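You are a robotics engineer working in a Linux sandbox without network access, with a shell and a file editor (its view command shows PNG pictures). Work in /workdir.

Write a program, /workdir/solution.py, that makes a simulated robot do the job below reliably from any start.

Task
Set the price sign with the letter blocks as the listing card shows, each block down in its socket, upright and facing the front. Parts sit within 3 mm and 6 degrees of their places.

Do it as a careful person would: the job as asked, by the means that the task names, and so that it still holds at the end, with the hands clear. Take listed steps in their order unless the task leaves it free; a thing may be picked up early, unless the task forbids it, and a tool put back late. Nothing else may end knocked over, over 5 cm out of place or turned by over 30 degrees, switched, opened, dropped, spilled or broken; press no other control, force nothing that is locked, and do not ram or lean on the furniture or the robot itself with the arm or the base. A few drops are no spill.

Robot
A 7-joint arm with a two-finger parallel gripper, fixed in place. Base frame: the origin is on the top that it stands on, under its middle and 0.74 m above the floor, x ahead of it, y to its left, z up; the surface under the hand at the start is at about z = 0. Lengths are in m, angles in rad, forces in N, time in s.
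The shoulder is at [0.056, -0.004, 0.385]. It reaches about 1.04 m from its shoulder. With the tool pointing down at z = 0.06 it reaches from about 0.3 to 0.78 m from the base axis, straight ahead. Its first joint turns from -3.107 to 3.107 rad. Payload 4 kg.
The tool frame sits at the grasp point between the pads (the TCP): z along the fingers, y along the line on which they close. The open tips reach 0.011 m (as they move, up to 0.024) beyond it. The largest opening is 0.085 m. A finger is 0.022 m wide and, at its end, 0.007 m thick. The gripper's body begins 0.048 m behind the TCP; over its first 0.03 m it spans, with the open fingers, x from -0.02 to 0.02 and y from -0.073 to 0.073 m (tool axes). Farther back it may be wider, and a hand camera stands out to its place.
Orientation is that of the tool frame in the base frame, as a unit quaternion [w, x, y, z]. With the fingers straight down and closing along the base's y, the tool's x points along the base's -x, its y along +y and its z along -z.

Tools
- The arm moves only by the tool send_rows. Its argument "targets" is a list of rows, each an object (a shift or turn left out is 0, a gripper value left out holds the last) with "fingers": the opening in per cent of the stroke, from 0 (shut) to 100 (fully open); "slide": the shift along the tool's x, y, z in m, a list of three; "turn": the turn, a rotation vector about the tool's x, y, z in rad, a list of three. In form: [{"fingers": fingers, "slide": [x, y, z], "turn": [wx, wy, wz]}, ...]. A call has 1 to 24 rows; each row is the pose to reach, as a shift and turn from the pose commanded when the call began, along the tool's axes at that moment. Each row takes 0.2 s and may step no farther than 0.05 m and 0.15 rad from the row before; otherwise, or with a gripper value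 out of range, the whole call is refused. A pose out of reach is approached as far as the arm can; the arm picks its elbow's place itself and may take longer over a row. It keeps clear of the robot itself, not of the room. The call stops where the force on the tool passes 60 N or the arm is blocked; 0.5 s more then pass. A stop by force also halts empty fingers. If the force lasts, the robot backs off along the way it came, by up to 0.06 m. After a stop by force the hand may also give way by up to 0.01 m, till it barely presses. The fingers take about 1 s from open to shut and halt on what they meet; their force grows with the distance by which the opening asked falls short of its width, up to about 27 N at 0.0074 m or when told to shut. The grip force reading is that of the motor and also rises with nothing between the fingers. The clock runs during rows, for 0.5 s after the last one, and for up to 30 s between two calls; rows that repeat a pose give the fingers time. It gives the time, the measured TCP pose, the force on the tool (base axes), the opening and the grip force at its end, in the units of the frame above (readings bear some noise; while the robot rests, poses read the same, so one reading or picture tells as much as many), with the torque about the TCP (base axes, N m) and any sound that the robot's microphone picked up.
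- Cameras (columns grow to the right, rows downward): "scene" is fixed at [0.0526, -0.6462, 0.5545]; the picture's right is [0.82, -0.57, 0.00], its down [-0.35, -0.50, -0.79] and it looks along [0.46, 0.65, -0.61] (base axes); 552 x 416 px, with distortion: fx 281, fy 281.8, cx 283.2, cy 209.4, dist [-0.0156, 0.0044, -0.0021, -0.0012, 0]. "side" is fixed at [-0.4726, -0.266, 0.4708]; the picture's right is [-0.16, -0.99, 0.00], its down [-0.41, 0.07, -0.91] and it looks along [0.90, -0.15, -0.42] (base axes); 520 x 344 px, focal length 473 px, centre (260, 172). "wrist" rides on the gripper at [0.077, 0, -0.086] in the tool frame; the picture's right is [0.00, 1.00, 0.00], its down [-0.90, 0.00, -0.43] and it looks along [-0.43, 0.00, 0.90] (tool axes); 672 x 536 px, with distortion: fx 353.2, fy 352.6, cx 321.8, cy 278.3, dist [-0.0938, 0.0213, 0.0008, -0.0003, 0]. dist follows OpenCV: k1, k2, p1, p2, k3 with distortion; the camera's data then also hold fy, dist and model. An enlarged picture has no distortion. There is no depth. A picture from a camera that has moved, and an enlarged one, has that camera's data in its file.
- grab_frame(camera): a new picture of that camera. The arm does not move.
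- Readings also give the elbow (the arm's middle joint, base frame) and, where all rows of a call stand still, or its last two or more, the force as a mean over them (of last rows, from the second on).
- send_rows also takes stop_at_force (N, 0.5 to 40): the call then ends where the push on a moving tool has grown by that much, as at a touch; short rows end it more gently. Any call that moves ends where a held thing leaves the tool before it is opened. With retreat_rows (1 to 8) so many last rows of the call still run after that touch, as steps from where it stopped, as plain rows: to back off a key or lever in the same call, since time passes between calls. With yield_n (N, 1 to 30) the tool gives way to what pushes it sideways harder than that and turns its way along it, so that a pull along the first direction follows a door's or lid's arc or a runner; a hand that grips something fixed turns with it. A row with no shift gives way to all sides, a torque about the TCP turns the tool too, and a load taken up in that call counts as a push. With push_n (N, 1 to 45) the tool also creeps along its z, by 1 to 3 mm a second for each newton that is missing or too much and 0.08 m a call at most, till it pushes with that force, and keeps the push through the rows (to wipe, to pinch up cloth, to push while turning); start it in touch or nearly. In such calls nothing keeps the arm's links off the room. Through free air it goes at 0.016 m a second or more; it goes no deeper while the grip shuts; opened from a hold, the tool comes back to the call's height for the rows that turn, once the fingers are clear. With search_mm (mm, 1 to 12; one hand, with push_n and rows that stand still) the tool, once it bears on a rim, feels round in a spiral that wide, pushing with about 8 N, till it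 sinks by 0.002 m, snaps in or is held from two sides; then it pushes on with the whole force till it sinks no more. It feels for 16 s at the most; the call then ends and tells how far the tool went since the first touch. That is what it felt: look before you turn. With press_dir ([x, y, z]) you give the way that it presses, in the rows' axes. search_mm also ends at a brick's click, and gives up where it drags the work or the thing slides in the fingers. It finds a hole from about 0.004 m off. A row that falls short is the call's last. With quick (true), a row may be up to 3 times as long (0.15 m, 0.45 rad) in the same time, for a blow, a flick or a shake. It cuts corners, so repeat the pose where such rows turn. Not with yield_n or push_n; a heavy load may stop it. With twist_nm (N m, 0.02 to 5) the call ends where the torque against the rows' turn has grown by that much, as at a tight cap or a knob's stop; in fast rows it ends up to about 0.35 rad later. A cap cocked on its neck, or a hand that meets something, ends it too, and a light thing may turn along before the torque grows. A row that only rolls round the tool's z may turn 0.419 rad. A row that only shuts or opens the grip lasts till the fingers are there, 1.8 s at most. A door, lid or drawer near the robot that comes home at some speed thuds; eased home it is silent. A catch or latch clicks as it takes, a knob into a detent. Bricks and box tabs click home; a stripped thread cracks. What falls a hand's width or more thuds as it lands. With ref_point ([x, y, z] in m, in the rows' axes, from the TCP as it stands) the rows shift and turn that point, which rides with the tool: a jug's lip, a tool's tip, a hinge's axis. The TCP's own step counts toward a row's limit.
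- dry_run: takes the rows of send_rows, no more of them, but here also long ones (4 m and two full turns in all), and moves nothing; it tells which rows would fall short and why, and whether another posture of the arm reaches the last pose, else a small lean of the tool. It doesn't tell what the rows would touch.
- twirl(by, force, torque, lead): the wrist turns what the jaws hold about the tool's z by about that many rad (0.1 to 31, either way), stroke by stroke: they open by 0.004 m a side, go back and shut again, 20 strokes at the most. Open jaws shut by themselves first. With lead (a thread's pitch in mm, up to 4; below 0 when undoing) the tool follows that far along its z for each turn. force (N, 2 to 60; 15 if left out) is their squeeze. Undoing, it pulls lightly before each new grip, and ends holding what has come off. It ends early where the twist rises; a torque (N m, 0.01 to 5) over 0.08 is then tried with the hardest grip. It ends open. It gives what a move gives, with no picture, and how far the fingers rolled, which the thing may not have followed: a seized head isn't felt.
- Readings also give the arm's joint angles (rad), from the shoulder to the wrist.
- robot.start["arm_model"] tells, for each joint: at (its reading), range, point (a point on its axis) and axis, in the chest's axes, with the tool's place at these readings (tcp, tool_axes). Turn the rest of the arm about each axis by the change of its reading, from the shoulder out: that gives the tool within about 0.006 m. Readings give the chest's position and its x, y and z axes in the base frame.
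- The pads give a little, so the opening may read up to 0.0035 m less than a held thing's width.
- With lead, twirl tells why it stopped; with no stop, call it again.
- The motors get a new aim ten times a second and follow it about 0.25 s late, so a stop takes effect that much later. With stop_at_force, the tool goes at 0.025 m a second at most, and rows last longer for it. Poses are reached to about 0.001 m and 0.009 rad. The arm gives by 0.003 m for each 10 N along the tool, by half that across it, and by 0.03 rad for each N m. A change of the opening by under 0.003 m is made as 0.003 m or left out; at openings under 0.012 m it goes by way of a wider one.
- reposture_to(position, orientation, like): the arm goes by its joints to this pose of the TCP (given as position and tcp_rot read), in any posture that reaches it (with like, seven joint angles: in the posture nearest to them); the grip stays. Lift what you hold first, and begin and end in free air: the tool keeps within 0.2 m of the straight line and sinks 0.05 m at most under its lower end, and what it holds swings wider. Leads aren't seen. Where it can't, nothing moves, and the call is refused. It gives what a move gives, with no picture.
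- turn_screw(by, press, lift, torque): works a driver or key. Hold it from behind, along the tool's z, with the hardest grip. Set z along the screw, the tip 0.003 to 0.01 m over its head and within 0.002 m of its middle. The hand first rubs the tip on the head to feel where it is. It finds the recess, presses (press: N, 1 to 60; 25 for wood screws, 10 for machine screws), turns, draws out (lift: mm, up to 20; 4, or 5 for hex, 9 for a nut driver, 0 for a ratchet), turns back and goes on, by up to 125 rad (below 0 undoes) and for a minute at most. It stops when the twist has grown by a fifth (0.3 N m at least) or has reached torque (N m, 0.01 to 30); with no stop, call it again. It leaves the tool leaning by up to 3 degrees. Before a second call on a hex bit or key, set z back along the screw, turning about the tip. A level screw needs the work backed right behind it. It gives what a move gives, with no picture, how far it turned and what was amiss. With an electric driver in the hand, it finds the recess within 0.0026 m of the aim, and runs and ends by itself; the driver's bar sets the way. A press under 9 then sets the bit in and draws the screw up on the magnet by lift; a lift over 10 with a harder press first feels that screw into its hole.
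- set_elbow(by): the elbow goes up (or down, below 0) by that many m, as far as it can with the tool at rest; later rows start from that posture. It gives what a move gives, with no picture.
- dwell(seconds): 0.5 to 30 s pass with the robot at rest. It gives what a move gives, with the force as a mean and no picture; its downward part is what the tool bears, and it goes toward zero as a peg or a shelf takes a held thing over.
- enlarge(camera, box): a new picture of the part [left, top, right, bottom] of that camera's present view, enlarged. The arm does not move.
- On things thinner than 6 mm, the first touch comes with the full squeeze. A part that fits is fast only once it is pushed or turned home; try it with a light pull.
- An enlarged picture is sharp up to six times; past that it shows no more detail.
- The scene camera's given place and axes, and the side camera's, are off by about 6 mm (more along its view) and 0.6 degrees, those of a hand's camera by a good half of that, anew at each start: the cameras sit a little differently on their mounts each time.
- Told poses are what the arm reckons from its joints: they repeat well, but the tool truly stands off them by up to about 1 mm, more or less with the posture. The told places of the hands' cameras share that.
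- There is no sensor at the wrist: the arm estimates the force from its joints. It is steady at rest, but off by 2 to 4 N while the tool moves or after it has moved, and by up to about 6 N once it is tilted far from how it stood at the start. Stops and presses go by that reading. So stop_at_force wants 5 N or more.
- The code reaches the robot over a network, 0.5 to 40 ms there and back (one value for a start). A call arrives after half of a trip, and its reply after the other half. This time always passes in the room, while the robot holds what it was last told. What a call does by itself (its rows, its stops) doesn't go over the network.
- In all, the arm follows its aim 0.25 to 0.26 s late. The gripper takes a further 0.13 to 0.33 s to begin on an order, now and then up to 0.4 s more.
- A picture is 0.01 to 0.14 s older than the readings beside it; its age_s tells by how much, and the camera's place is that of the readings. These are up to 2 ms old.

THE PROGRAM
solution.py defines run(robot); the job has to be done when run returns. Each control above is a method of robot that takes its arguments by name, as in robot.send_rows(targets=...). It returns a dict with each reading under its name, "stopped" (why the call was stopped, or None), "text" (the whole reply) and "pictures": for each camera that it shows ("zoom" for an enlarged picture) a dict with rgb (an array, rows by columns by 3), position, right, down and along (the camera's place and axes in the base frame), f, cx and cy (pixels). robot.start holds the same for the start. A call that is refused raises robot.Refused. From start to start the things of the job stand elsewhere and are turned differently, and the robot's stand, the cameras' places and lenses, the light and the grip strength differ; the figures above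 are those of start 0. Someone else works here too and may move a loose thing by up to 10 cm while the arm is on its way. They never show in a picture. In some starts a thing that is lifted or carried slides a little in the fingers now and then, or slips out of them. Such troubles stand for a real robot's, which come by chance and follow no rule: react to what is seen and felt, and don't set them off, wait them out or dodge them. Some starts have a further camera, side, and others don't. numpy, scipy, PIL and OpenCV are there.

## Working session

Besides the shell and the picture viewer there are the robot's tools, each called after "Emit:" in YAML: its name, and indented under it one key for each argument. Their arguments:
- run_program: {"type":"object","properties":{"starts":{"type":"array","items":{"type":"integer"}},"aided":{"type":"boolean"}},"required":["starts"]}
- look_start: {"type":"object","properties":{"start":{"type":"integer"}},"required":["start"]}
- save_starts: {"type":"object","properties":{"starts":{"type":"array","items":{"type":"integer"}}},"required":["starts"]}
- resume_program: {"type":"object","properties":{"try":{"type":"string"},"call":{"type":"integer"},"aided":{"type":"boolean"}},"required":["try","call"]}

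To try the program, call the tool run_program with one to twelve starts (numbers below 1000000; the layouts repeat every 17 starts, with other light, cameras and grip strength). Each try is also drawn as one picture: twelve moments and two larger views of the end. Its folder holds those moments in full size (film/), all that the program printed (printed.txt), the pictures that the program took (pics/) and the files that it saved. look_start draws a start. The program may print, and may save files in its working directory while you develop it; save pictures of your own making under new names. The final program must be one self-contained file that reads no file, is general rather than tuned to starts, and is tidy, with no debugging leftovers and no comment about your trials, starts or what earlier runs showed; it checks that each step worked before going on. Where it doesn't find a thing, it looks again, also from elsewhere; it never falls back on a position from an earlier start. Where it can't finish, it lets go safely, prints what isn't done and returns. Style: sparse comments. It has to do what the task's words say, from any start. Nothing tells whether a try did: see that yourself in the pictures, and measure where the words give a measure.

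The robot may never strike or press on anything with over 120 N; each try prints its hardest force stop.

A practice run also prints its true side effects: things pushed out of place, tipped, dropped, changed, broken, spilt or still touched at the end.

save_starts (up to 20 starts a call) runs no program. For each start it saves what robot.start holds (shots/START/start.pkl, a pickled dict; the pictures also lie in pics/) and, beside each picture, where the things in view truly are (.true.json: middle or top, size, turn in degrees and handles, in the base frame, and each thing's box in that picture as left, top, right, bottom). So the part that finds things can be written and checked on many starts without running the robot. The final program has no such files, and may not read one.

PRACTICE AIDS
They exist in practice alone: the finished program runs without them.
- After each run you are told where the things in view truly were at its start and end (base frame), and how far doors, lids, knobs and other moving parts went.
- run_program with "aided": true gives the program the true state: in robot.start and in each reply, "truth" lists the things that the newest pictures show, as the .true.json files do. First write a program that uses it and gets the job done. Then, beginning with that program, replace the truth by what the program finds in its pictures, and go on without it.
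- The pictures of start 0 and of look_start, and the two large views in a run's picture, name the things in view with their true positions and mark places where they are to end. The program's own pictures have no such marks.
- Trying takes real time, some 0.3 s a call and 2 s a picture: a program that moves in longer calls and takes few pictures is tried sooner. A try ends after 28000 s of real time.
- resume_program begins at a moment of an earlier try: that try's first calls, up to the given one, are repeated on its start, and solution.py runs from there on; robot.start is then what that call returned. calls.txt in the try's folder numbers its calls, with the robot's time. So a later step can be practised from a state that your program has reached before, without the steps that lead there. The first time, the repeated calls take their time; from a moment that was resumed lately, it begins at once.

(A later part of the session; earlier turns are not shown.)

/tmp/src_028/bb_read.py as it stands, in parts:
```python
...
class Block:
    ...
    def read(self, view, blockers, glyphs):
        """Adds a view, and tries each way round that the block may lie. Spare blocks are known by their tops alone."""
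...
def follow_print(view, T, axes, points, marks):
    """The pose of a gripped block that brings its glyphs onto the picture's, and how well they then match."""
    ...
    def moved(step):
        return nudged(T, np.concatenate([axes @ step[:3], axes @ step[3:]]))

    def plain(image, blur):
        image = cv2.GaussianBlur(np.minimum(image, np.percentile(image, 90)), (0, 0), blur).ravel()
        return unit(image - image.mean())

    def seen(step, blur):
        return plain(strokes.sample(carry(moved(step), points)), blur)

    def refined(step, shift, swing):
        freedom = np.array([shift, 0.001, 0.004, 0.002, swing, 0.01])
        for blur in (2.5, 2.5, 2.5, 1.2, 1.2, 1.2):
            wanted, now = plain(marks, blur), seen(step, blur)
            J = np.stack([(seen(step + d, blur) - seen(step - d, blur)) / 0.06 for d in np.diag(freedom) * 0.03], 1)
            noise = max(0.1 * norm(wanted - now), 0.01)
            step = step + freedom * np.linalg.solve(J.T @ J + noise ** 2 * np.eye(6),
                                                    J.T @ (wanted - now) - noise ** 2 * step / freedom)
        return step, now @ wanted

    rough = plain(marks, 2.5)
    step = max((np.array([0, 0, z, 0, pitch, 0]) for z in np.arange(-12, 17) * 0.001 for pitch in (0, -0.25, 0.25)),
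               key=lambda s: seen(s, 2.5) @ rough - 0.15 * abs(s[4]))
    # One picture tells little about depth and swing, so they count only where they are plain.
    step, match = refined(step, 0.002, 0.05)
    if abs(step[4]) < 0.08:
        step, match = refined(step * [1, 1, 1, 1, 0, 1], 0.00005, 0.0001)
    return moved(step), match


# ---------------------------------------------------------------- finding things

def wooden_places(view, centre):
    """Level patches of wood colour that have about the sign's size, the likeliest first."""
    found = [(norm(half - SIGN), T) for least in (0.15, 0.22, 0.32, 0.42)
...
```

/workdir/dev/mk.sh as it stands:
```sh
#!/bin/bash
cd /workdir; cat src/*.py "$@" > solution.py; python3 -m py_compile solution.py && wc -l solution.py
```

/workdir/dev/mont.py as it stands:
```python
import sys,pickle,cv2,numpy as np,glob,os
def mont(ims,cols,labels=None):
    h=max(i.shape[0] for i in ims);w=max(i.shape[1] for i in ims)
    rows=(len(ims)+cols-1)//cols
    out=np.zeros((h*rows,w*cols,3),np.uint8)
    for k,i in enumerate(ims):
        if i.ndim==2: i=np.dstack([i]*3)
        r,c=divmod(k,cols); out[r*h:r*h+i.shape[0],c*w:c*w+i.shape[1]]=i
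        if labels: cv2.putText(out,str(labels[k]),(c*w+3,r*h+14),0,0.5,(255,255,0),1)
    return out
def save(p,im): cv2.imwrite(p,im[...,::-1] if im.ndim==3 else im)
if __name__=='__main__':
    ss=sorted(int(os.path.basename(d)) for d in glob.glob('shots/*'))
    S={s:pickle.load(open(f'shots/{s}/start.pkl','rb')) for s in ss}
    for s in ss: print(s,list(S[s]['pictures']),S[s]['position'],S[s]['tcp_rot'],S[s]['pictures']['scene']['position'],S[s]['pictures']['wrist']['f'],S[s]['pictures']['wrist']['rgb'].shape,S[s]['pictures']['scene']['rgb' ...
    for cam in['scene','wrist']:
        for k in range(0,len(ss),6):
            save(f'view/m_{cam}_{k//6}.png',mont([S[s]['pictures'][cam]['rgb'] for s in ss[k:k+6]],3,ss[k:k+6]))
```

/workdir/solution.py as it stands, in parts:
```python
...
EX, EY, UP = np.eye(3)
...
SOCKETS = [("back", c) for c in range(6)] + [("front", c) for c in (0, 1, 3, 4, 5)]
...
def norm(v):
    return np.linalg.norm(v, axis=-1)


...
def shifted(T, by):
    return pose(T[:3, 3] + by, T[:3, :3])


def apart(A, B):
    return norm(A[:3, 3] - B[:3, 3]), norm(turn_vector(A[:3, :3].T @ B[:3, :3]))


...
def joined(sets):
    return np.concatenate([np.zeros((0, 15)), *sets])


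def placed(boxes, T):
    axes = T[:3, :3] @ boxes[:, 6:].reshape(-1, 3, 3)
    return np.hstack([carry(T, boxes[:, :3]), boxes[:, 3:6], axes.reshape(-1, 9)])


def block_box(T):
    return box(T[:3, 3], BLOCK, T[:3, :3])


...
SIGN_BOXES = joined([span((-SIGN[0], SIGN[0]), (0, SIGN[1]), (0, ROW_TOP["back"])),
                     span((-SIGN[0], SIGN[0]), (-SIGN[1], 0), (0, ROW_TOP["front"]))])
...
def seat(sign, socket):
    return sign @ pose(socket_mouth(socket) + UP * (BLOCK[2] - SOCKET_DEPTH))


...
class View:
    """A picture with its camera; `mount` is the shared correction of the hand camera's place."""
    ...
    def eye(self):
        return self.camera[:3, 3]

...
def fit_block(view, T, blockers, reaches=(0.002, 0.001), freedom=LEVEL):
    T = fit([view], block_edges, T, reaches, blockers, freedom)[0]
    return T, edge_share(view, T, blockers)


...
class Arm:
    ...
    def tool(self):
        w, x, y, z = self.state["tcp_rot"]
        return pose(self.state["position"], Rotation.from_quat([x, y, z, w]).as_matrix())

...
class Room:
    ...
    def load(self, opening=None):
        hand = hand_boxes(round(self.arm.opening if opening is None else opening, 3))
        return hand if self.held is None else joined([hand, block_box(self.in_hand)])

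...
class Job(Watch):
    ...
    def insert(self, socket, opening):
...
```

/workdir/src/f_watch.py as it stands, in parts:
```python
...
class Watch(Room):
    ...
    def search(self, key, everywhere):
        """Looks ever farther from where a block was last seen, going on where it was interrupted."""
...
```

View /workdir/view/a.png

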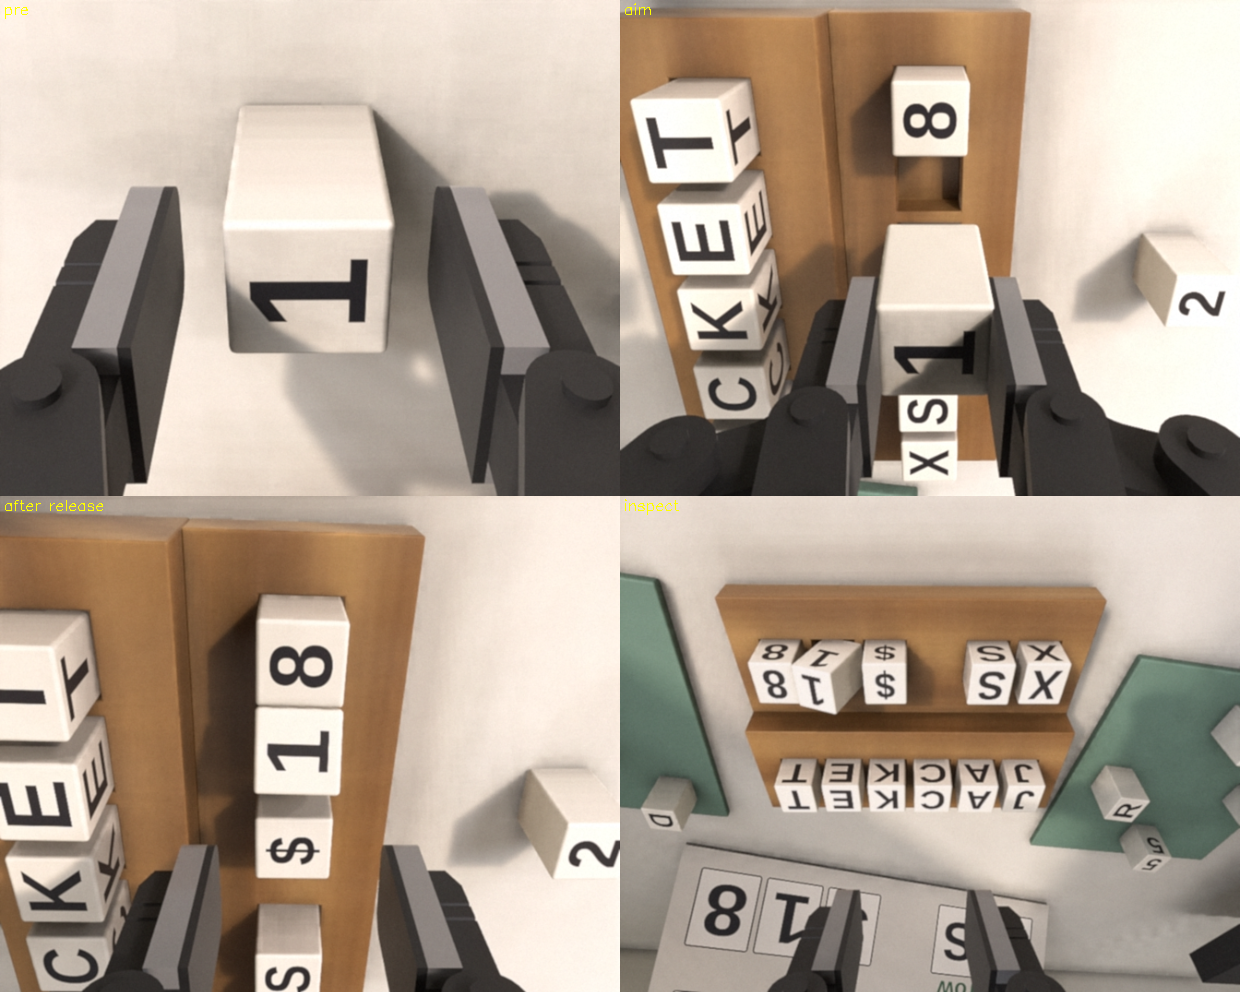

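View /workdir/view/b.png

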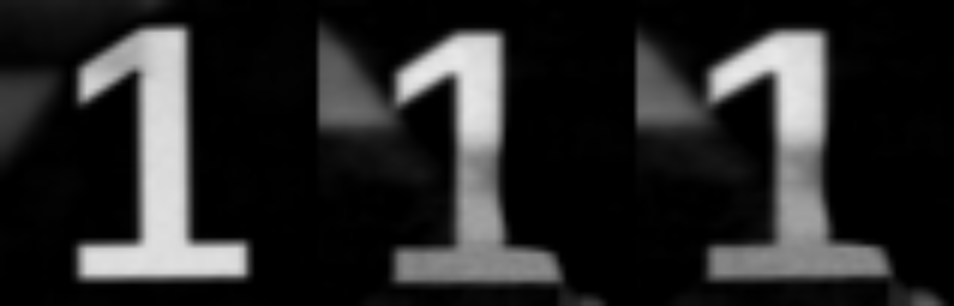

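```bash
cd /workdir && grep -H -A1 "hold d" runs/0{1[0-9],2[0-9]}_start*/log.txt | grep "hold d" | python3 -c "
import sys,re
n=0
for l in sys.stdin:
    m=re.search(r'rot \[([^\]]*)\]',l); r=[float(x) for x in m.group(1).split(',')]; n+=1
    if abs(r[1])>20: print(l[5:].replace('/log.txt','').strip()[:190])
print(n)"; ls runs/*/*_hold.pkl | wc -l
```

```text
014_start14: 423.3 #264   hold d [1.2, -0.9, 2.7] rot [0.8, 124.4, 6.7]  ('err', [1.0, -0.6, 2.4], 0, 'true', [-7.8, -0.3, 30.5])
017_start30: 211.0 #113   hold d [2.4, 0.2, 2.7] rot [1.4, 131.3, 1.1]  ('err', [2.0, 0.3, 1.2], 3, 'true', [-2.4, -0.0, 26.9])
017_start51: 246.3 #154   hold d [-0.2, -0.1, 9.4] rot [4.8, 93.6, -51.6]  ('err', [-2.0, 2.7, -0.0], 8, 'true', [2.5, -1.9, 34.9])
022_start61: 216.5 #118   hold d [5.6, 0.1, 14.7] rot [0.3, -86.4, -9.7]  ('err', [5.5, 0.8, 14.1], 2, 'true', [-1.6, -0.8, 20.4])
028_start51: 323.3 #196   hold d [1.1, 0.7, 0.7] rot [0.6, 82.6, -17.6]  ('err', [-0.1, 1.2, 0.3], 0, 'true', [8.9, -0.5, 31.2])
029_start37: 649.2 #390   hold d [2.7, 0.2, -1.1] rot [-0.9, 108.1, 4.7]  ('err', [1.2, 0.3, -1.3], 0, 'true', [1.1, -0.1, 26.1])
2332
185
```

```bash
cd /workdir && cat > dev/t_seat.py <<'E'
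import sys; sys.path.insert(0,'dev'); sys.path.insert(0,'.')
from mont import *
from solution import *
TXT=dict(zip(SOCKETS,'JACKETXS$18'))
def last_obs():
    for d in sorted(glob.glob('runs/0[12][0-9]_start*')):
        fs=sorted(glob.glob(d+'/*_obs.pkl'),key=lambda f:int(os.path.basename(f).split('_')[0]))
        if fs:
            D=pickle.load(open(fs[-1],'rb'))
            if abs(D['half']-0.11)<1e-6: yield d,D
if __name__=='__main__':
  for d,D in last_obs():
    v=View(D['pic'],D['mount'],D['hand']); sign=D['sign']; out=[]
    S=[s for s in SOCKETS if any(apart(T,seat(sign,s))[0]<.003 for T in D['blocks'])]
    for s in S:
        sol=joined([placed(SIGN_BOXES,sign)]+[block_box(seat(sign,o)) for o in S if o!=s])
        r=[fit_block(v,shifted(seat(sign,s),-UP*dz),sol,(0.002,0.001))[1] for dz in (0,)]
        T,sh=fit_block(v,seat(sign,s),sol,(0.002,0.001))
        out.append('%s%3.0f/%.1f'%(TXT[s],100*(sh or -.01),1e3*apart(T,seat(sign,s))[0]))
    print(d[5:].ljust(13),' '.join(out))
E
python3 dev/t_seat.py
```

```text
010_start0    J 98/0.2 A100/0.5 C100/0.0 K100/0.1 T100/0.1 X 95/0.6 S100/0.2 $100/0.5 1 98/0.6 8 98/0.3
010_start3    J 90/0.6 A 95/0.7 C100/0.8 K 92/0.4 E 98/0.3 T100/0.6 X 78/0.2 S 83/0.7 $ 83/0.9 1 74/0.5 8 93/0.3
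010_start4    J 98/0.5 A 98/0.2 C100/0.7 K100/0.5 E 95/0.8 T100/0.6 X 92/0.5 S 98/0.5 $100/0.4 1 98/0.6 8 95/0.6
010_start5    J100/0.4 A 98/0.5 C100/0.6 K100/0.4 E 98/0.8 T100/0.8 X 95/0.3 S 98/0.4 $100/0.8 1 93/0.7 8100/0.2
010_start6    J 98/0.4 A 95/0.4 C100/0.2 K100/0.0 E 98/0.5 T100/0.4 X 95/0.7 S 98/0.5 $100/0.6 1 95/0.5 8 98/0.4
010_start7    J 93/0.7 A100/0.6 C100/0.3 K100/0.3 E 98/0.3 T 98/0.4 X 93/0.1 S 98/0.1 $100/0.7 1 95/0.3 8 95/0.8
012_start0    J100/0.2 A 98/0.3 C100/0.1 K100/0.7 T100/0.4 X 95/0.4 S100/0.6 $100/0.3 1 95/0.6 8100/0.4
012_start11   J 95/0.4 A 98/0.5 C100/0.5 K100/0.1 E 98/0.5 T100/0.2 X 95/0.7 S 95/0.6 $100/0.3 1 95/0.3 8 95/0.2
012_start12   J100/0.9 A 98/0.5 C100/0.4 K 95/0.1 E 98/0.7 T 98/0.3 X 93/0.5 S 98/0.2 $100/0.8 1 95/0.6 8 98/0.1
012_start13   J100/0.4 A100/0.7 C 98/0.6 K 97/0.3 E100/0.8 T 98/0.5 X 90/0.2 S 91/0.8 $ 97/0.2 1 92/0.2 8 91/0.5
012_start8    J 83/0.9 A 95/0.8 C 97/0.7 K 95/0.5 E 98/0.3 T100/0.1 X 91/0.5 S 91/0.7 $ 97/0.9 1 95/0.6 8 98/0.6
012_start9    J 94/0.4 A 92/0.5 C 96/1.0 K 85/0.8 E 92/0.6 T100/0.4 X 77/0.4 S 88/0.1 $ 95/0.8 1 88/1.0 8 81/0.3
013_start14   J 95/0.5 A 98/0.4 C100/0.2 E 79/0.6 T100/0.8 X 98/0.6 S 98/0.5 $ 89/0.5 1 98/0.3 8100/0.5
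013_start15   A 98/0.4 C100/0.6 K100/0.3 E 98/0.3 T100/0.3 X 95/0.3 S 98/0.4 $100/0.6 1 98/0.2 8 98/0.1
013_start17   J 83/1.0 A 85/0.5 C 87/0.2 K 88/0.6 E 90/0.3 T 93/0.8 X 95/0.5 S 98/0.5 $ 68/1.0 8100/0.6
014_start14   J 95/0.8 A 95/0.4 C100/0.3 K 95/0.4 E 98/0.3 T 98/0.2 X 89/0.4 S 93/1.0 $ 97/0.8 1 95/0.2 8 98/0.4
014_start15   J100/0.4 A 98/0.3 C100/0.4 K100/0.6 E 98/0.5 T100/0.6 X 98/0.2 S 98/0.7 $100/0.6 1 98/0.6 8100/0.3
014_start16   J 98/0.8 A 98/0.7 C100/0.7 K100/0.5 E 98/0.1 T 98/0.2 X 98/0.2 $100/0.5 1 98/0.7 8100/0.7
014_start17   J 98/0.5 A 98/0.2 C100/0.6 K100/0.5 E 98/0.1 T100/0.7 X100/0.6 S 98/0.3 $100/0.4 1 98/0.2 8100/0.9
015_start18   J100/0.4 A 95/0.7 C100/0.3 K100/0.4 E100/0.9 T 98/0.7 X 98/1.0 S 95/0.9 $ 92/0.0 1100/0.3 8 98/0.2
015_start20   J 89/0.5 A 82/0.2 C 86/0.4 K 85/0.7 E 91/0.5 T 89/0.7 X 83/0.6 S 91/1.1 $100/0.5 1 94/0.7 8 95/0.5
015_start21   A 97/0.5 C100/0.6 K 95/0.3 E 84/0.2 T 81/0.1 X 98/0.5 S100/0.7 1 85/0.4 8 83/0.3
015_start22   J 98/0.7 A100/0.8 C100/0.4 K100/0.5 E 98/0.4 T 95/0.2 X 93/0.8 S 93/0.6 $100/0.5 1100/0.3 8 98/0.5
015_start23   J 98/0.3 A 98/0.4 C100/0.5 K100/0.3 E 98/0.1 T 98/0.0 S 87/0.9 $ 92/0.2 1 95/0.3 8 98/0.9
015_start34   J100/0.4 A 98/0.6 C100/0.4 K 97/0.6 E 98/0.4 T 98/0.1 X 46/0.6 S 95/0.9 $100/0.7 1100/0.4 8100/0.5
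016_start21   J 95/0.6 A 92/0.7 C 86/0.4 K 84/0.5 E 87/0.8 T 76/0.8 X 90/0.2 S100/0.4 $ 89/0.0 1 84/0.4 8 79/0.6
016_start23   J 95/0.1 A 95/0.2 C100/0.3 K 97/0.5 E 98/0.2 T 98/0.4 X 91/0.4 S 98/0.6 $100/0.4 1 98/0.1 8100/0.3
016_start24   J 98/1.0 A 95/0.4 C100/0.5 K100/0.0 E 98/0.8 T100/0.3 X 92/0.2 S 98/0.8 $ 95/0.5 1 88/0.1 8 98/0.2
016_start25   J100/0.3 A 98/0.5 C100/0.3 K100/0.4 E 98/0.5 T 98/0.3 X 95/0.4 S100/0.5 $100/0.3 1 98/0.3 8100/0.3
016_start26   J 98/0.6 A 98/0.4 C100/0.7 K100/0.1 E 98/0.7 T100/0.1 X 83/0.6 S 84/0.3 $ 87/0.5 1 84/0.3 8 93/0.4
016_start34   J100/0.5 A100/0.1 C100/0.5 K 95/0.5 E 98/0.4 T 98/0.7 S 98/0.7 1100/0.7 8 98/0.1
017_start28   J 86/0.7 A 95/1.0 C100/0.5 K 97/0.5 E100/0.3 T 98/0.1 X 87/0.3 S 93/0.3 $100/0.1 1 98/0.6 8 98/0.2
017_start29   J 95/0.6 A 98/0.4 C 99/0.2 K100/0.3 E 91/2.5 T 93/2.3 X 95/0.4 S 95/0.6 $100/0.2 8100/0.6
017_start30   J100/0.2 A 98/0.2 C100/0.5 K100/0.0 E 98/0.4 T 98/0.4 X100/0.2 S100/0.3 $100/0.4 1 95/0.8 8 95/0.7
017_start31   J 86/0.4 A 82/0.6 C 86/0.7 K 90/0.4 E 76/0.5 T 89/0.3 X 74/1.0 S 79/0.7 $ 87/0.3 1 91/0.5 8 79/1.0
017_start34   J 98/0.4 A 98/0.5 C100/0.4 K 95/0.3 E 98/0.5 T 98/0.2 X 95/0.7 S100/0.7 $100/0.6 1 98/0.3 8 98/0.1
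017_start51   J 84/0.8 C 85/0.2 K 79/0.8 E 88/0.5 T 90/0.5 X 83/0.8 S 77/0.9 $ 79/0.3 1 87/0.5 8 88/0.6
018_start32   J100/0.5 A 98/0.7 C100/0.8 K100/0.5 E 98/0.4 T 98/0.4 X 93/0.3 S 98/0.2 $100/0.5 1 98/0.7 8100/0.6
018_start35   J100/0.3 A 98/0.3 C100/0.3 K100/0.1 E 98/0.4 T 98/0.5 X 93/0.2 S100/0.7 $100/0.5 1 95/0.6 8100/0.4
018_start37   J 71/1.2 A 87/1.1 C 96/1.1 K100/0.3 E 84/0.3 T 81/0.2 X 74/0.0 S 79/1.0 $ 82/0.1 1 84/0.4 8 84/0.9
018_start38   J 86/0.3 A 88/0.1 C 95/0.2 K 82/0.3 E 81/0.1 T 98/0.5 X 95/0.4 S 98/0.6 $ 95/0.6 1100/0.3 8 95/0.1
018_start39   J 98/0.1 A 95/0.8 C100/0.5 K 95/0.5 E 98/0.3 T 97/0.6 X 91/0.5 S 89/0.9 $ 95/0.5 1 95/0.4 8 86/0.6
018_start40   J 95/1.0 A 98/0.5 C 99/0.1 K100/0.3 E 98/0.2 T 98/0.1 X 95/0.1 S100/0.5 $100/0.3 1 93/0.4 8 95/0.3
018_start41   J 98/0.3 A 98/0.6 C100/0.3 K100/0.2 E 98/0.2 T 98/0.2 X 86/0.3 S 91/0.9 $ 95/1.0 1 98/0.4 8 95/0.3
018_start42   J 95/0.5 A100/0.4 C100/0.4 K 95/0.8 E 98/0.4 T 98/0.5 X 93/0.3 S 98/0.4 $100/0.4 1 98/0.5 8100/0.1
018_start43   J 90/0.8 A 91/0.4 C100/0.5 K100/0.6 E 95/0.1 T 95/0.5 X 84/0.7 S 80/0.6 $ 87/0.7 1 91/0.6 8 91/0.2
018_start45   J 98/0.3 A 98/0.4 C100/0.2 K 95/0.5 E 98/0.1 T 98/0.4 X 95/0.5 S100/0.3 $100/0.4 1 98/0.2 8100/0.5
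019_start102  J 86/0.4 A 81/0.4 C 96/0.5 K100/0.3 E 98/0.4 T100/0.3 X 93/0.3 S100/0.4 $100/0.7 1 95/0.4 8100/0.6
019_start47   J100/1.0 A100/0.5 C100/0.3 K100/0.2 E100/0.6 T 98/0.2 X100/0.1 S100/0.2 $100/0.8 1100/0.3 8100/0.5
019_start48   J100/0.4 A 98/0.3 C100/0.3 K100/0.4 E 98/0.3 T100/0.3 X 93/0.5 S 98/0.5 $100/0.5 1 98/0.3 8100/0.6
019_start49   J 98/0.3 A 95/0.3 C100/0.4 K100/0.3 E 98/0.4 T 98/0.6 X 94/0.4 S 98/0.2 $ 97/0.8 1 98/0.9 8100/0.5
019_start50   J 98/0.7 A 95/0.6 C100/0.5 K 92/0.5 E 97/0.2 T 98/0.3 X 77/0.6 S 83/0.4 $100/0.8 1 95/0.6 8 93/0.7
019_start52   J 83/0.5 A 81/0.3 C 82/0.4 K 83/0.1 E 84/0.5 T 90/0.3 X 91/0.4 S 95/0.4 $ 98/0.3 1 91/0.1 8 87/0.3
019_start53   J 98/1.0 A 95/0.5 C100/0.7 K100/0.2 E 98/0.9 T 98/0.7 X 70/0.2 S 89/0.8 $100/0.7 1 89/0.7 8 93/0.1
019_start54   J 98/0.6 A 95/0.5 C100/0.3 K100/0.7 E100/0.5 T 93/2.3 X 92/0.5 S100/0.3 $100/0.4 1 98/0.3 8 94/0.2
019_start61   J 98/0.6 A 98/0.3 C100/0.4 K100/0.3 E 98/0.4 T 95/0.4 X 98/0.3 S 98/0.8 $100/0.9 1 95/0.3 8 98/0.5
019_start67   J 98/0.8 A100/0.5 C100/0.5 K100/0.7 E100/0.7 T 86/0.3 X 95/0.3 S 91/0.8 $100/0.4 1 98/0.6 8100/0.1
019_start70   J 95/0.6 A 93/0.1 C100/0.4 K100/0.4 E 98/0.7 T 94/0.7 X 81/0.9 S 85/0.6 $ 82/0.4 1 95/0.3 8 93/0.3
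020_start29   J100/0.2 A 95/0.4 C 99/0.6 K 99/0.6 E 89/0.5 T 94/0.3 X 91/0.5 S 98/0.7 $ 97/0.4 1 95/0.6 8 96/0.4
020_start51   J 91/0.8 A 91/0.4 C 92/0.3 K 83/0.3 E 84/0.5 T 86/0.3 X 93/0.2 S 98/0.3 $100/0.1 1 87/0.4 8 88/0.1
020_start55   J 86/0.6 A 84/0.7 C 96/0.2 K 95/0.6 E 97/0.4 T100/0.1 X 95/0.2 S 98/0.1 $100/0.2 1 97/0.1 8 98/0.6
020_start56   J 98/0.7 A 93/0.6 C100/0.5 K100/0.2 E 98/0.5 T100/0.5 X 98/0.4 S 98/0.5 $100/0.3 1 95/0.6 8100/0.4
020_start57   J 89/0.3 A 92/0.4 C 97/0.5 K 99/0.1 E 93/0.4 T 98/0.3 X 70/0.7 S 91/0.4 $ 89/0.5 1 95/0.5 8 95/0.4
020_start58   J 88/0.4 A 88/0.4 C 99/0.3 K100/0.3 E 79/2.3 T 98/0.7 X 77/0.4 S 77/0.6 $ 89/0.7 1 98/0.4 8 86/0.2
021_start119  J 93/0.7 A 93/0.7 C100/0.4 K 95/0.1 E 95/0.1 T 98/0.7 X 75/0.8 S 95/0.2 $ 97/0.5 1 98/0.3 8 98/0.4
021_start59   J 94/0.8 A 93/0.8 C 97/0.6 K100/0.4 E 98/0.2 T100/0.5 X 98/0.2 S 95/0.3 $100/0.4 1 98/0.6 8 97/0.6
021_start60   J 78/0.1 A 91/0.6 C 91/0.5 K 95/0.5 E 91/0.4 T 90/0.4 X 78/0.7 S 79/0.9 $ 87/0.2 1 93/0.4 8 88/0.5
021_start62   J 97/0.6 A 98/0.3 C100/0.6 K100/0.5 E 98/0.4 T 98/0.2 X 95/0.4 S 98/0.5 $100/0.7 1 98/0.7 8 94/0.3
021_start63   J 98/1.2 A 84/0.6 C 97/0.8 K100/0.3 E 91/2.4 T 88/0.6 X 81/0.4 S 77/0.8 $ 82/0.2 1 95/0.5 8 91/0.7
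021_start64   J 95/0.5 A 98/0.5 C100/0.7 K100/0.7 E100/0.3 T 98/0.5 X 95/0.6 S 98/0.4 $100/0.5 1100/0.2 8100/0.9
022_start59   J 98/0.4 A 95/0.4 C100/0.4 K100/0.7 E 98/0.6 T 98/0.4 X 95/0.5 S100/0.3 $100/0.6 1100/0.5 8 98/0.8
022_start61   J 94/0.4 A 98/0.1 C100/0.8 K100/0.1 E 98/0.4 T 98/0.1 X 91/0.3 S100/0.6 $100/0.3 1 98/0.8 8 93/0.6
022_start64   J 98/0.3 A 98/0.3 C100/0.4 K100/0.6 E100/0.4 T100/0.6 X 95/0.1 S 95/0.1 $100/0.7 1 98/0.5 8100/0.2
023_start31   J 93/0.5 A 86/1.0 C100/0.9 K100/1.0 E 98/0.9 T 95/0.5 X 81/0.8 S 77/0.7 $100/1.0 1 88/0.3 8 77/0.4
023_start51   J 95/1.0 A 83/0.1 C 83/0.6 K 83/0.4 E 85/0.7 T 88/0.3 X 93/0.4 S100/0.6 $ 89/0.3 1 91/0.5 8 88/0.5
023_start57   J 91/0.6 A 94/0.4 C 91/0.4 K 92/0.9 E 94/0.7 T 94/0.3 X 81/0.4 S 79/0.7 $ 95/0.7 1 95/0.7 8 93/0.0
023_start59   J 95/0.5 A 97/0.7 C 99/0.4 K100/0.7 E 98/0.3 T100/0.4 X 96/0.3 S 98/0.3 $100/0.6 1 98/0.7 8100/0.4
025_start210  J100/0.6 A 98/0.3 C100/0.1 K100/0.7 E 98/0.2 T 98/0.6 X 95/0.3 S100/0.5 $100/0.4 1 95/0.1 8100/0.5
025_start215  J 98/0.7 A 98/0.4 C100/0.1 K 98/0.7 E 89/0.2 T 86/0.3 X 93/0.2 S 95/0.7 $100/0.4 1 98/0.4 8 98/0.5
027_start204  J 95/0.4 A 95/0.1 C100/0.1 K100/0.3 E 98/0.3 T 98/0.4 X 91/0.4 S 93/0.7 $ 95/0.2 1 98/0.5 8100/0.5
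027_start210  J 93/0.4 A 98/0.6 C100/0.4 K100/1.0 E 98/0.5 T 98/0.4 X 93/0.2 S 95/0.2 $100/0.5 1 98/0.1 8100/0.1
027_start215  J 98/0.7 A 98/0.7 C100/0.4 K 95/0.5 E 88/0.2 T 94/0.2 X 93/0.1 S 88/0.4 $100/0.8 1 98/0.6 8 95/0.3
028_start31   J 90/0.5 A 91/0.6 C100/0.6 K100/0.5 E 98/0.8 T 93/0.5 X 79/0.1 S 81/0.2 $100/0.4 1 90/0.7 8 91/0.4
028_start51   J 97/0.5 A 86/0.4 C 82/0.0 K 74/0.5 E 82/0.7 T 92/0.3 X 88/0.7 S 86/1.0 $ 97/0.3 1 82/0.3 8 92/0.5
028_start59   J 91/0.2 A 94/0.5 C 98/0.8 K100/0.5 E 98/0.8 T100/0.3 X 95/0.5 S 95/0.5 $100/0.4 1100/0.2 8 99/0.4
028_start64   J 98/0.3 A 98/0.5 C100/1.0 K100/0.3 E100/0.1 T100/0.3 S100/0.5 $100/0.3 8100/0.1
029_start31   J 95/0.8 A 90/0.2 C 94/0.5 K 98/0.7 E 92/0.8 T 96/0.6 X 81/0.5 S 81/0.6 $ 97/0.8 1 81/0.1 8 86/0.5
029_start37   J 81/1.2 A 92/1.2 C 91/1.0 K 97/1.2 E 86/0.1 T 90/0.4 X 70/0.1 S 81/0.7 $ 82/0.5 1 45/0.2 8 69/1.5
029_start43   J 90/0.6 A 91/0.3 C100/0.5 K100/0.4 E 98/0.4 T 98/0.3 X 76/0.3 S 86/0.9 $ 87/0.8 1 88/0.6 8 85/0.1
029_start54   J 98/0.4 A 95/0.4 C100/0.4 K100/0.1 E 98/0.4 T 92/0.1 S100/0.2 $100/0.2 8 98/0.7
029_start59   J 98/0.3 A 98/0.2 C100/0.1 K100/0.7 E 98/0.5 T100/0.1 X 99/0.3 S100/0.3 $100/0.4 1 98/0.2 8 96/0.5
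029_start64   J 95/1.1 A 98/0.8 C100/0.5 K100/0.4 E100/0.6 T100/0.1 X 98/0.7 S 95/0.3 $100/0.2 1100/0.4 8100/0.3
```

```bash
cd /workdir && python3 - <<'E'
import sys; sys.path.insert(0,'dev')
s=open('src/bb_read.py').read()
a=s.index('    def refined(step, shift, swing):'); b=s.index('# ---------------------------------------------------------------- finding things')
s=s[:a]+'''    rough = plain(marks, 2.5)
    step = max((np.array([0, 0, z, 0, 0, 0]) for z in np.arange(-12, 17) * 0.001), key=lambda s: seen(s, 2.5) @ rough)
    # One picture tells little about depth and swing, so these are held still.
    freedom = np.array([0.00005, 0.001, 0.004, 0.002, 0.0001, 0.01])
    for blur in (2.5, 2.5, 2.5, 1.2, 1.2, 1.2):
        wanted, now = plain(marks, blur), seen(step, blur)
        J = np.stack([(seen(step + d, blur) - seen(step - d, blur)) / 0.06 for d in np.diag(freedom) * 0.03], 1)
        noise = max(0.1 * norm(wanted - now), 0.01)
        step = step + freedom * np.linalg.solve(J.T @ J + noise ** 2 * np.eye(6),
                                                J.T @ (wanted - now) - noise ** 2 * step / freedom)
    return moved(step), now @ wanted


'''+s[b:]
open('src/bb_read.py','w').write(s)
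E
dev/mk.sh; cat > dev/t_hold3.py <<'E'
import sys; sys.path.insert(0,'dev'); sys.path.insert(0,'.')
from mont import *
from solution import *
rows=[]
for f in sorted(glob.glob('runs/0[12][0-9]*/*_hold.pkl')):
    D=pickle.load(open(f,'rb'))
    if not D.get('gp') or not D['truth']: continue
    v=View(D['pic'],D['mount'],D['hand']); tool=D['tool']
    try: T,m=follow_print(v,tool@D['held'],tool[:3,:3],*D['gp'])
    except Exception as e: print(f,e); continue
    t=min((t for t in D['truth'] if t['name'].endswith('block')),key=lambda t:norm(T[:3,3]-t['centre']))
    e=lambda X:(X[:3,3]-t['centre'])@tool[:3,:3]*1e3
    rows.append((f,m,e(T),e(tool@D['found']),e(tool@D['held']),t['tilt'],tool[2,0]))
ok=[r for r in rows if r[1]>.7]
print(len(rows),len(ok),'new rms',np.round(np.sqrt(np.median([r[2]**2 for r in ok],0)),2),'old',np.round(np.sqrt(np.median([r[3]**2 for r in ok],0)),2))
for r in rows:
    if r[1]<.85 or norm(r[2])>2.6 or norm(r[2]-r[3])>1: print(r[0][5:],round(float(r[1]),2),'new',r[2].round(1),'old',r[3].round(1),'before',r[4].round(1),r[5],round(r[6],2))
E
python3 dev/t_hold3.py
```

```text
2012 solution.py
98 80 new rms [0.67 0.35 0.54] old [0.7  0.36 0.6 ]
012_start13/212_hold.pkl 1.0 new [-2.6  0.4  0.8] old [-2.6  0.4  0.8] before [-2.7 -0.2 -1.2] 0 0.79
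013_start17/341_hold.pkl 0.35 new [-9.9 -5.3 -1.4] old [-9.9 -3.  11.7] before [ -9.9  -3.8 -12.4] 16 -0.38
014_start14/264_hold.pkl 1.0 new [-0.1 -0.6  0.2] old [ 1.  -0.6  2.4] before [-0.1  0.3 -0.3] 0 0.79
014_start15/098_hold.pkl 0.56 new [-0.4  0.1  0. ] old [-0.4  0.2 -0.2] before [-0.4  0.2 -0.2] 90 -0.0
015_start20/113_hold.pkl 0.12 new [ 0.3 -0.4 -6.4] old [ 0.3 -0.3 -0.7] before [ 0.3 -0.3 -0.7] 90 -0.0
015_start21/134_hold.pkl 0.33 new [-0.4  1.2 -0.2] old [-0.4  0.9 -1. ] before [-0.4  0.9 -1. ] 90 -0.13
015_start22/110_hold.pkl 0.96 new [-2.4  0.   3.1] old [-2.4 -0.   3.1] before [-2.4 -0.2 -2.2] 1 -0.5
016_start21/144_hold.pkl 0.99 new [-2.6  0.2  2.2] old [-2.6  0.2  2.2] before [-2.7  0.1 -3.2] 0 -0.5
016_start24/453_hold.pkl 0.99 new [-1.7  0.6  1.9] old [-1.8  0.6  2. ] before [-1.8  0.2 -5.1] 1 -0.26
016_start24/456_hold.pkl 0.98 new [-2.1  0.6  3.5] old [-2.1  0.6  3.5] before [-2.2  0.6 -1.4] 3 -0.26
017_start29/336_hold.pkl 0.92 new [-2.   1.   1.5] old [-2.   1.   1.5] before [-1.9  1.1 -2.6] 2 -0.5
017_start30/113_hold.pkl 0.98 new [-0.4  0.3  0.5] old [2.  0.3 1.2] before [-0.5  0.  -1.5] 3 0.79
017_start31/240_hold.pkl 0.24 new [ 0.1 -0.8 -7.1] old [ 0.1  0.3 -0.5] before [ 0.1  0.3 -0.5] 91 -0.26
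017_start51/154_hold.pkl 0.94 new [-1.8  2.9 -2.4] old [-2.   2.7 -0. ] before [-1.8  2.8 -9.4] 8 -0.0
018_start35/055_hold.pkl 0.99 new [-2.1  0.4  1.6] old [-1.9  0.4  1.3] before [-2.   0.2 -1.5] 0 -0.51
020_start55/279_hold.pkl 0.7 new [ -3.6   0.8 -22.4] old [ -3.5   0.6 -14.6] before [ -3.5   0.6 -14.6] 22 -0.13
020_start55/285_hold.pkl 0.5 new [ -1.5   0.9 -16.3] old [ -1.5   0.4 -13.9] before [ -1.5   0.4 -13.9] 27 -0.13
020_start55/289_hold.pkl 0.52 new [ -1.7   0.8 -15.8] old [ -1.7   0.2 -14.4] before [ -1.7   0.2 -14.4] 27 -0.14
020_start55/293_hold.pkl 0.48 new [ -0.9   1.1 -17.4] old [ -0.8   0.3 -13.7] before [ -0.8   0.3 -13.7] 29 -0.13
020_start55/300_hold.pkl 0.14 new [-1.3  1.1  1.9] old [ -1.3   0.9 -13.9] before [ -1.3   0.9 -13.9] 29 -0.13
020_start55/308_hold.pkl 0.15 new [-1.2  0.7  1.8] old [ -1.2   0.6 -14.2] before [ -1.2   0.6 -14.2] 29 -0.13
020_start55/316_hold.pkl 0.14 new [-0.9  1.1  1.7] old [ -0.9   0.8 -13.9] before [ -0.9   0.8 -13.9] 29 -0.13
020_start56/068_hold.pkl 0.97 new [-2.7  0.4  2.8] old [-2.7  0.4  2.8] before [-2.7  0.3 -0.4] 1 -0.5
021_start62/415_hold.pkl 0.58 new [-0.   0.7 -1. ] old [-0.   1.  -0.7] before [-0.   1.  -0.7] 0 -0.0
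022_start61/118_hold.pkl 0.68 new [-0.   0.6 12.7] old [ 5.5  0.8 14.1] before [-0.   0.8 -0.6] 2 0.61
022_start61/267_hold.pkl 0.16 new [ 0.6 -1.4  2.9] old [ 0.6 -0.3  0.2] before [ 0.6 -0.3  0.2] 90 0.13
023_start57/099_hold.pkl 0.08 new [-0.3 -1.4 16. ] old [-0.3 -0.1 -0. ] before [-0.3 -0.1 -0. ] 91 -0.5
028_start51/196_hold.pkl 1.0 new [-1.1  1.2  0.2] old [-0.1  1.2  0.3] before [-1.2  0.5 -0.4] 0 -0.79
029_start31/250_hold.pkl 0.48 new [-0.5  0.8 -0.6] old [-0.5  0.7 -1.1] before [-0.5  0.7 -1.1] 0 -0.0
029_start37/390_hold.pkl 0.93 new [-1.4  0.4 -0.5] old [ 1.2  0.3 -1.3] before [-1.5  0.1 -0.2] 0 -0.0
029_start59/201_hold.pkl 0.27 new [ 0.5  0.8 16.4] old [ 0.5 -0.4 -0.5] before [ 0.5 -0.4 -0.5] 90 0.0
029_start64/074_hold.pkl 0.97 new [-1.7 -0.5  2.3] old [-1.7 -0.5  2.3] before [-1.7 -0.2 -1.6] 1 -0.5
029_start64/325_hold.pkl 0.97 new [-2.4 -0.1  2.4] old [-2.4 -0.2  2.4] before [-2.4  0.3 -2.7] 2 -0.5
```

```bash
cd /workdir && sleep 2; cat > dev/t_seat2.py <<'E'
from t_seat import *
FR=np.array([0.0003,0.0003,0.004,1e-6,1e-6,0.02])
res={dz:[] for dz in (0,2,3,4,6,8,12)}
for d,D in last_obs():
    v=View(D['pic'],D['mount'],D['hand']); sign=D['sign']
    S=[s for s in SOCKETS if any(apart(T,seat(sign,s))[0]<.003 for T in D['blocks'])]
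    for s in S:
        sol=joined([placed(SIGN_BOXES,sign)]+[block_box(seat(sign,o)) for o in S if o!=s])
        for dz in res:
            T0=shifted(seat(sign,s),-UP*dz/1e3)
            c=[]
            for h in (0,0.004,0.008):
                T,sh=fit_block(v,shifted(T0,UP*h),sol,(0.002,0.001),FR); c.append((sh or 0,1e3*(T[2,3]-T0[2,3])))
            res[dz].append((d[5:],TXT[s],c))
pickle.dump(res,open('/tmp/seat.pkl','wb'))
for dz,r in res.items():
    first=np.array([c[0] for _,_,c in r]); best=np.array([max(c) for _,_,c in r])
    print(dz,len(r),'first: share',np.percentile(first[:,0],[1,10,50,90,99]).round(2),'h',np.percentile(first[:,1],[1,50,99]).round(1),'pass',np.mean((first[:,0]>.68)&(first[:,1]<2)).round(3),
      '| best h',np.percentile(best[:,1],[1,50,99]).round(1),'pass',np.mean((best[:,0]>.68)&(best[:,1]<2)).round(3))
print([(d,t,np.round(max(c),2).tolist()) for d,t,c in res[0] if not(max(c)[0]>.68 and max(c)[1]<2)])
E
python3 dev/t_seat2.py
```

```text
0 995 first: share [0.67 0.84 0.98 1.   1.  ] h [-0.9  0.1  1.6] pass 0.986 | best h [-0.9  0.2  1.8] pass 0.986
2 995 first: share [0.56 0.74 0.93 1.   1.  ] h [-1.5  1.7  3.3] pass 0.589 | best h [-0.7  2.2  3.8] pass 0.346
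3 995 first: share [0.48 0.57 0.79 0.98 1.  ] h [-1.6  0.4  3.7] pass 0.406 | best h [1.4 3.2 4.8] pass 0.014
4 995 first: share [0.45 0.52 0.66 0.89 1.  ] h [-1.8  0.6  3.7] pass 0.368 | best h [1.8 4.2 5.7] pass 0.009
6 995 first: share [0.39 0.48 0.62 0.75 0.91] h [-1.6  0.8  2.3] pass 0.263 | best h [3.1 6.2 7.7] pass 0.003
8 995 first: share [0.34 0.43 0.56 0.69 0.78] h [-1.5  0.9  2.8] pass 0.08 | best h [5.  8.1 9.6] pass 0.0
12 995 first: share [0.31 0.38 0.5  0.63 0.73] h [-2.   0.1  2.5] pass 0.029 | best h [-1.2  8.4 11.7] pass 0.014
[('012_start9', 'C', [0.67, -0.82]), ('015_start34', 'X', [0.44, -0.07]), ('017_start31', 'S', [0.63, 1.43]), ('018_start43', '$', [0.83, 10.38]), ('019_start53', 'X', [0.63, 0.28]), ('019_start70', '$', [0.96, 2.06]), ('020_start57', 'X', [0.65, 0.98]), ('021_start60', 'X', [0.62, 1.37]), ('028_start31', 'X', [0.67, 0.53]), ('028_start31', 'S', [0.63, 0.76]), ('028_start51', 'S', [0.96, 2.02]), ('029_start31', '8', [0.93, 2.09]), ('029_start37', 'X', [0.63, 0.09]), ('029_start37', '1', [0.48, 2.43])]
```

```bash
cd /workdir && python3 - <<'E'
import glob,re,numpy as np
V=lambda s:np.array([float(x) for x in s.split(',')])
n=0;tot=0
for f in sorted(glob.glob('runs/0[12][0-9]*/log.txt')):
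    pre=None
    for l in open(f):
        m=re.search(r'pre \[(.*?)\] true \[(.*?)\] up \[(.*?)\]',l)
        if m: pre=V(m[2]); up=V(m[3])/1e3; continue
        if 'DROP' in l or 'PUSH' in l or 'STOP' in l: pre=None
        m=re.search(r"hold d.*'err', \[(.*?)\], (\d+), 'true', \[(.*?)\]",l)
        if m and pre is not None:
            d=V(m[3])-pre; tot+=1
            if np.linalg.norm(d)>2.2 and np.linalg.norm(d)<30 and abs(up[0])>.2:
                h=np.array([-up[2],0,up[0]]); print(f[5:-8],'d',d.round(1),'up',up.round(2),'down %.1f horiz %.1f'%(-d@up,d@h),'err horiz %.1f'%(V(m[1])@h)); pre=None
print(tot)
E
```

```text
013_start14 d [0.5 0.4 3.3] up [-0.38  0.   -0.92] down 3.2 horiz -0.8 err horiz -2.4
014_start14 d [-0.2 -0.8  2.3] up [-0.39 -0.03 -0.92] down 2.0 horiz -1.1 err horiz -1.3
014_start14 d [ 1.2 -0.9  2.3] up [-0.5   0.   -0.87] down 2.6 horiz -0.1 err horiz -1.7
014_start14 d [ 1.1 -0.7  1.8] up [-0.26 -0.   -0.97] down 2.0 horiz 0.6 err horiz -1.4
014_start15 d [ 0.3 -0.3  3.9] up [-0.26  0.   -0.97] down 3.8 horiz -0.7 err horiz -0.3
015_start21 d [-0.1  1.6  1.8] up [-0.5  -0.   -0.86] down 1.5 horiz -1.0 err horiz -1.2
015_start22 d [1.3 0.5 2.1] up [-0.38 -0.   -0.92] down 2.4 horiz 0.4 err horiz -1.0
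015_start22 d [ 1.9 -0.6  2.3] up [-0.5  -0.   -0.86] down 2.9 horiz 0.5 err horiz -3.6
016_start21 d [2.2 0.6 2.4] up [-0.5   0.   -0.87] down 3.2 horiz 0.7 err horiz -3.4
016_start24 d [-1.   0.7  5.9] up [ 0.61  0.   -0.79] down 5.3 horiz 2.8 err horiz -3.1
016_start24 d [2.  0.  5.1] up [-0.25  0.   -0.97] down 5.4 horiz 0.6 err horiz -2.2
017_start29 d [2.2 0.  2.8] up [-0.5   0.   -0.86] down 3.5 horiz 0.5 err horiz -2.5
017_start30 d [ 0.5 -0.3  2.2] up [-0.45  0.14 -0.88] down 2.2 horiz -0.5 err horiz 1.2
017_start34 d [-0.4 -2.6  1.1] up [-0.6  0.  -0.8] down 0.6 horiz -1.0 err horiz -0.0
018_start37 d [-1.4  2.   0. ] up [-0.5   0.   -0.86] down -0.7 horiz -1.2 err horiz 1.8
018_start42 d [ 0.5 -0.3  2.6] up [-0.4   0.04 -0.92] down 2.6 horiz -0.6 err horiz 0.3
018_start43 d [0.7 0.8 2.1] up [-0.38  0.   -0.92] down 2.2 horiz -0.2 err horiz -1.0
019_start53 d [ 1.7 -1.1  1.7] up [-0.5  -0.   -0.86] down 2.3 horiz 0.6 err horiz -1.9
019_start61 d [ 0.5 -0.1  2.9] up [-0.26  0.   -0.96] down 2.9 horiz -0.3 err horiz -0.0
020_start29 d [-1.1  1.4  1.6] up [ 0.61 -0.   -0.79] down 1.9 horiz 0.1 err horiz -0.4
020_start57 d [-0.5 -2.4  0.7] up [-0.61  0.   -0.8 ] down 0.3 horiz -0.8 err horiz -0.3
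021_start119 d [ 0.  -2.2 -0.1] up [-0.61 -0.   -0.79] down -0.1 horiz 0.1 err horiz -1.5
023_start57 d [-0.2 -1.5  1.6] up [-0.61  0.   -0.79] down 1.1 horiz -1.1 err horiz -0.1
028_start31 d [0.9 0.4 5. ] up [-0.26  0.   -0.97] down 5.1 horiz -0.4 err horiz -0.1
029_start31 d [0.9 0.1 2.8] up [-0.26  0.   -0.97] down 2.9 horiz 0.2 err horiz -0.4
029_start59 d [0.1 0.3 2.6] up [-0.26  0.   -0.97] down 2.5 horiz -0.6 err horiz 0.1
029_start64 d [ 0.5 -0.2  2.5] up [-0.5  -0.   -0.87] down 2.4 horiz -0.8 err horiz -2.0
029_start64 d [ 2.3 -1.6  2.5] up [-0.5  -0.   -0.87] down 3.3 horiz 0.7 err horiz -3.3
2245
```

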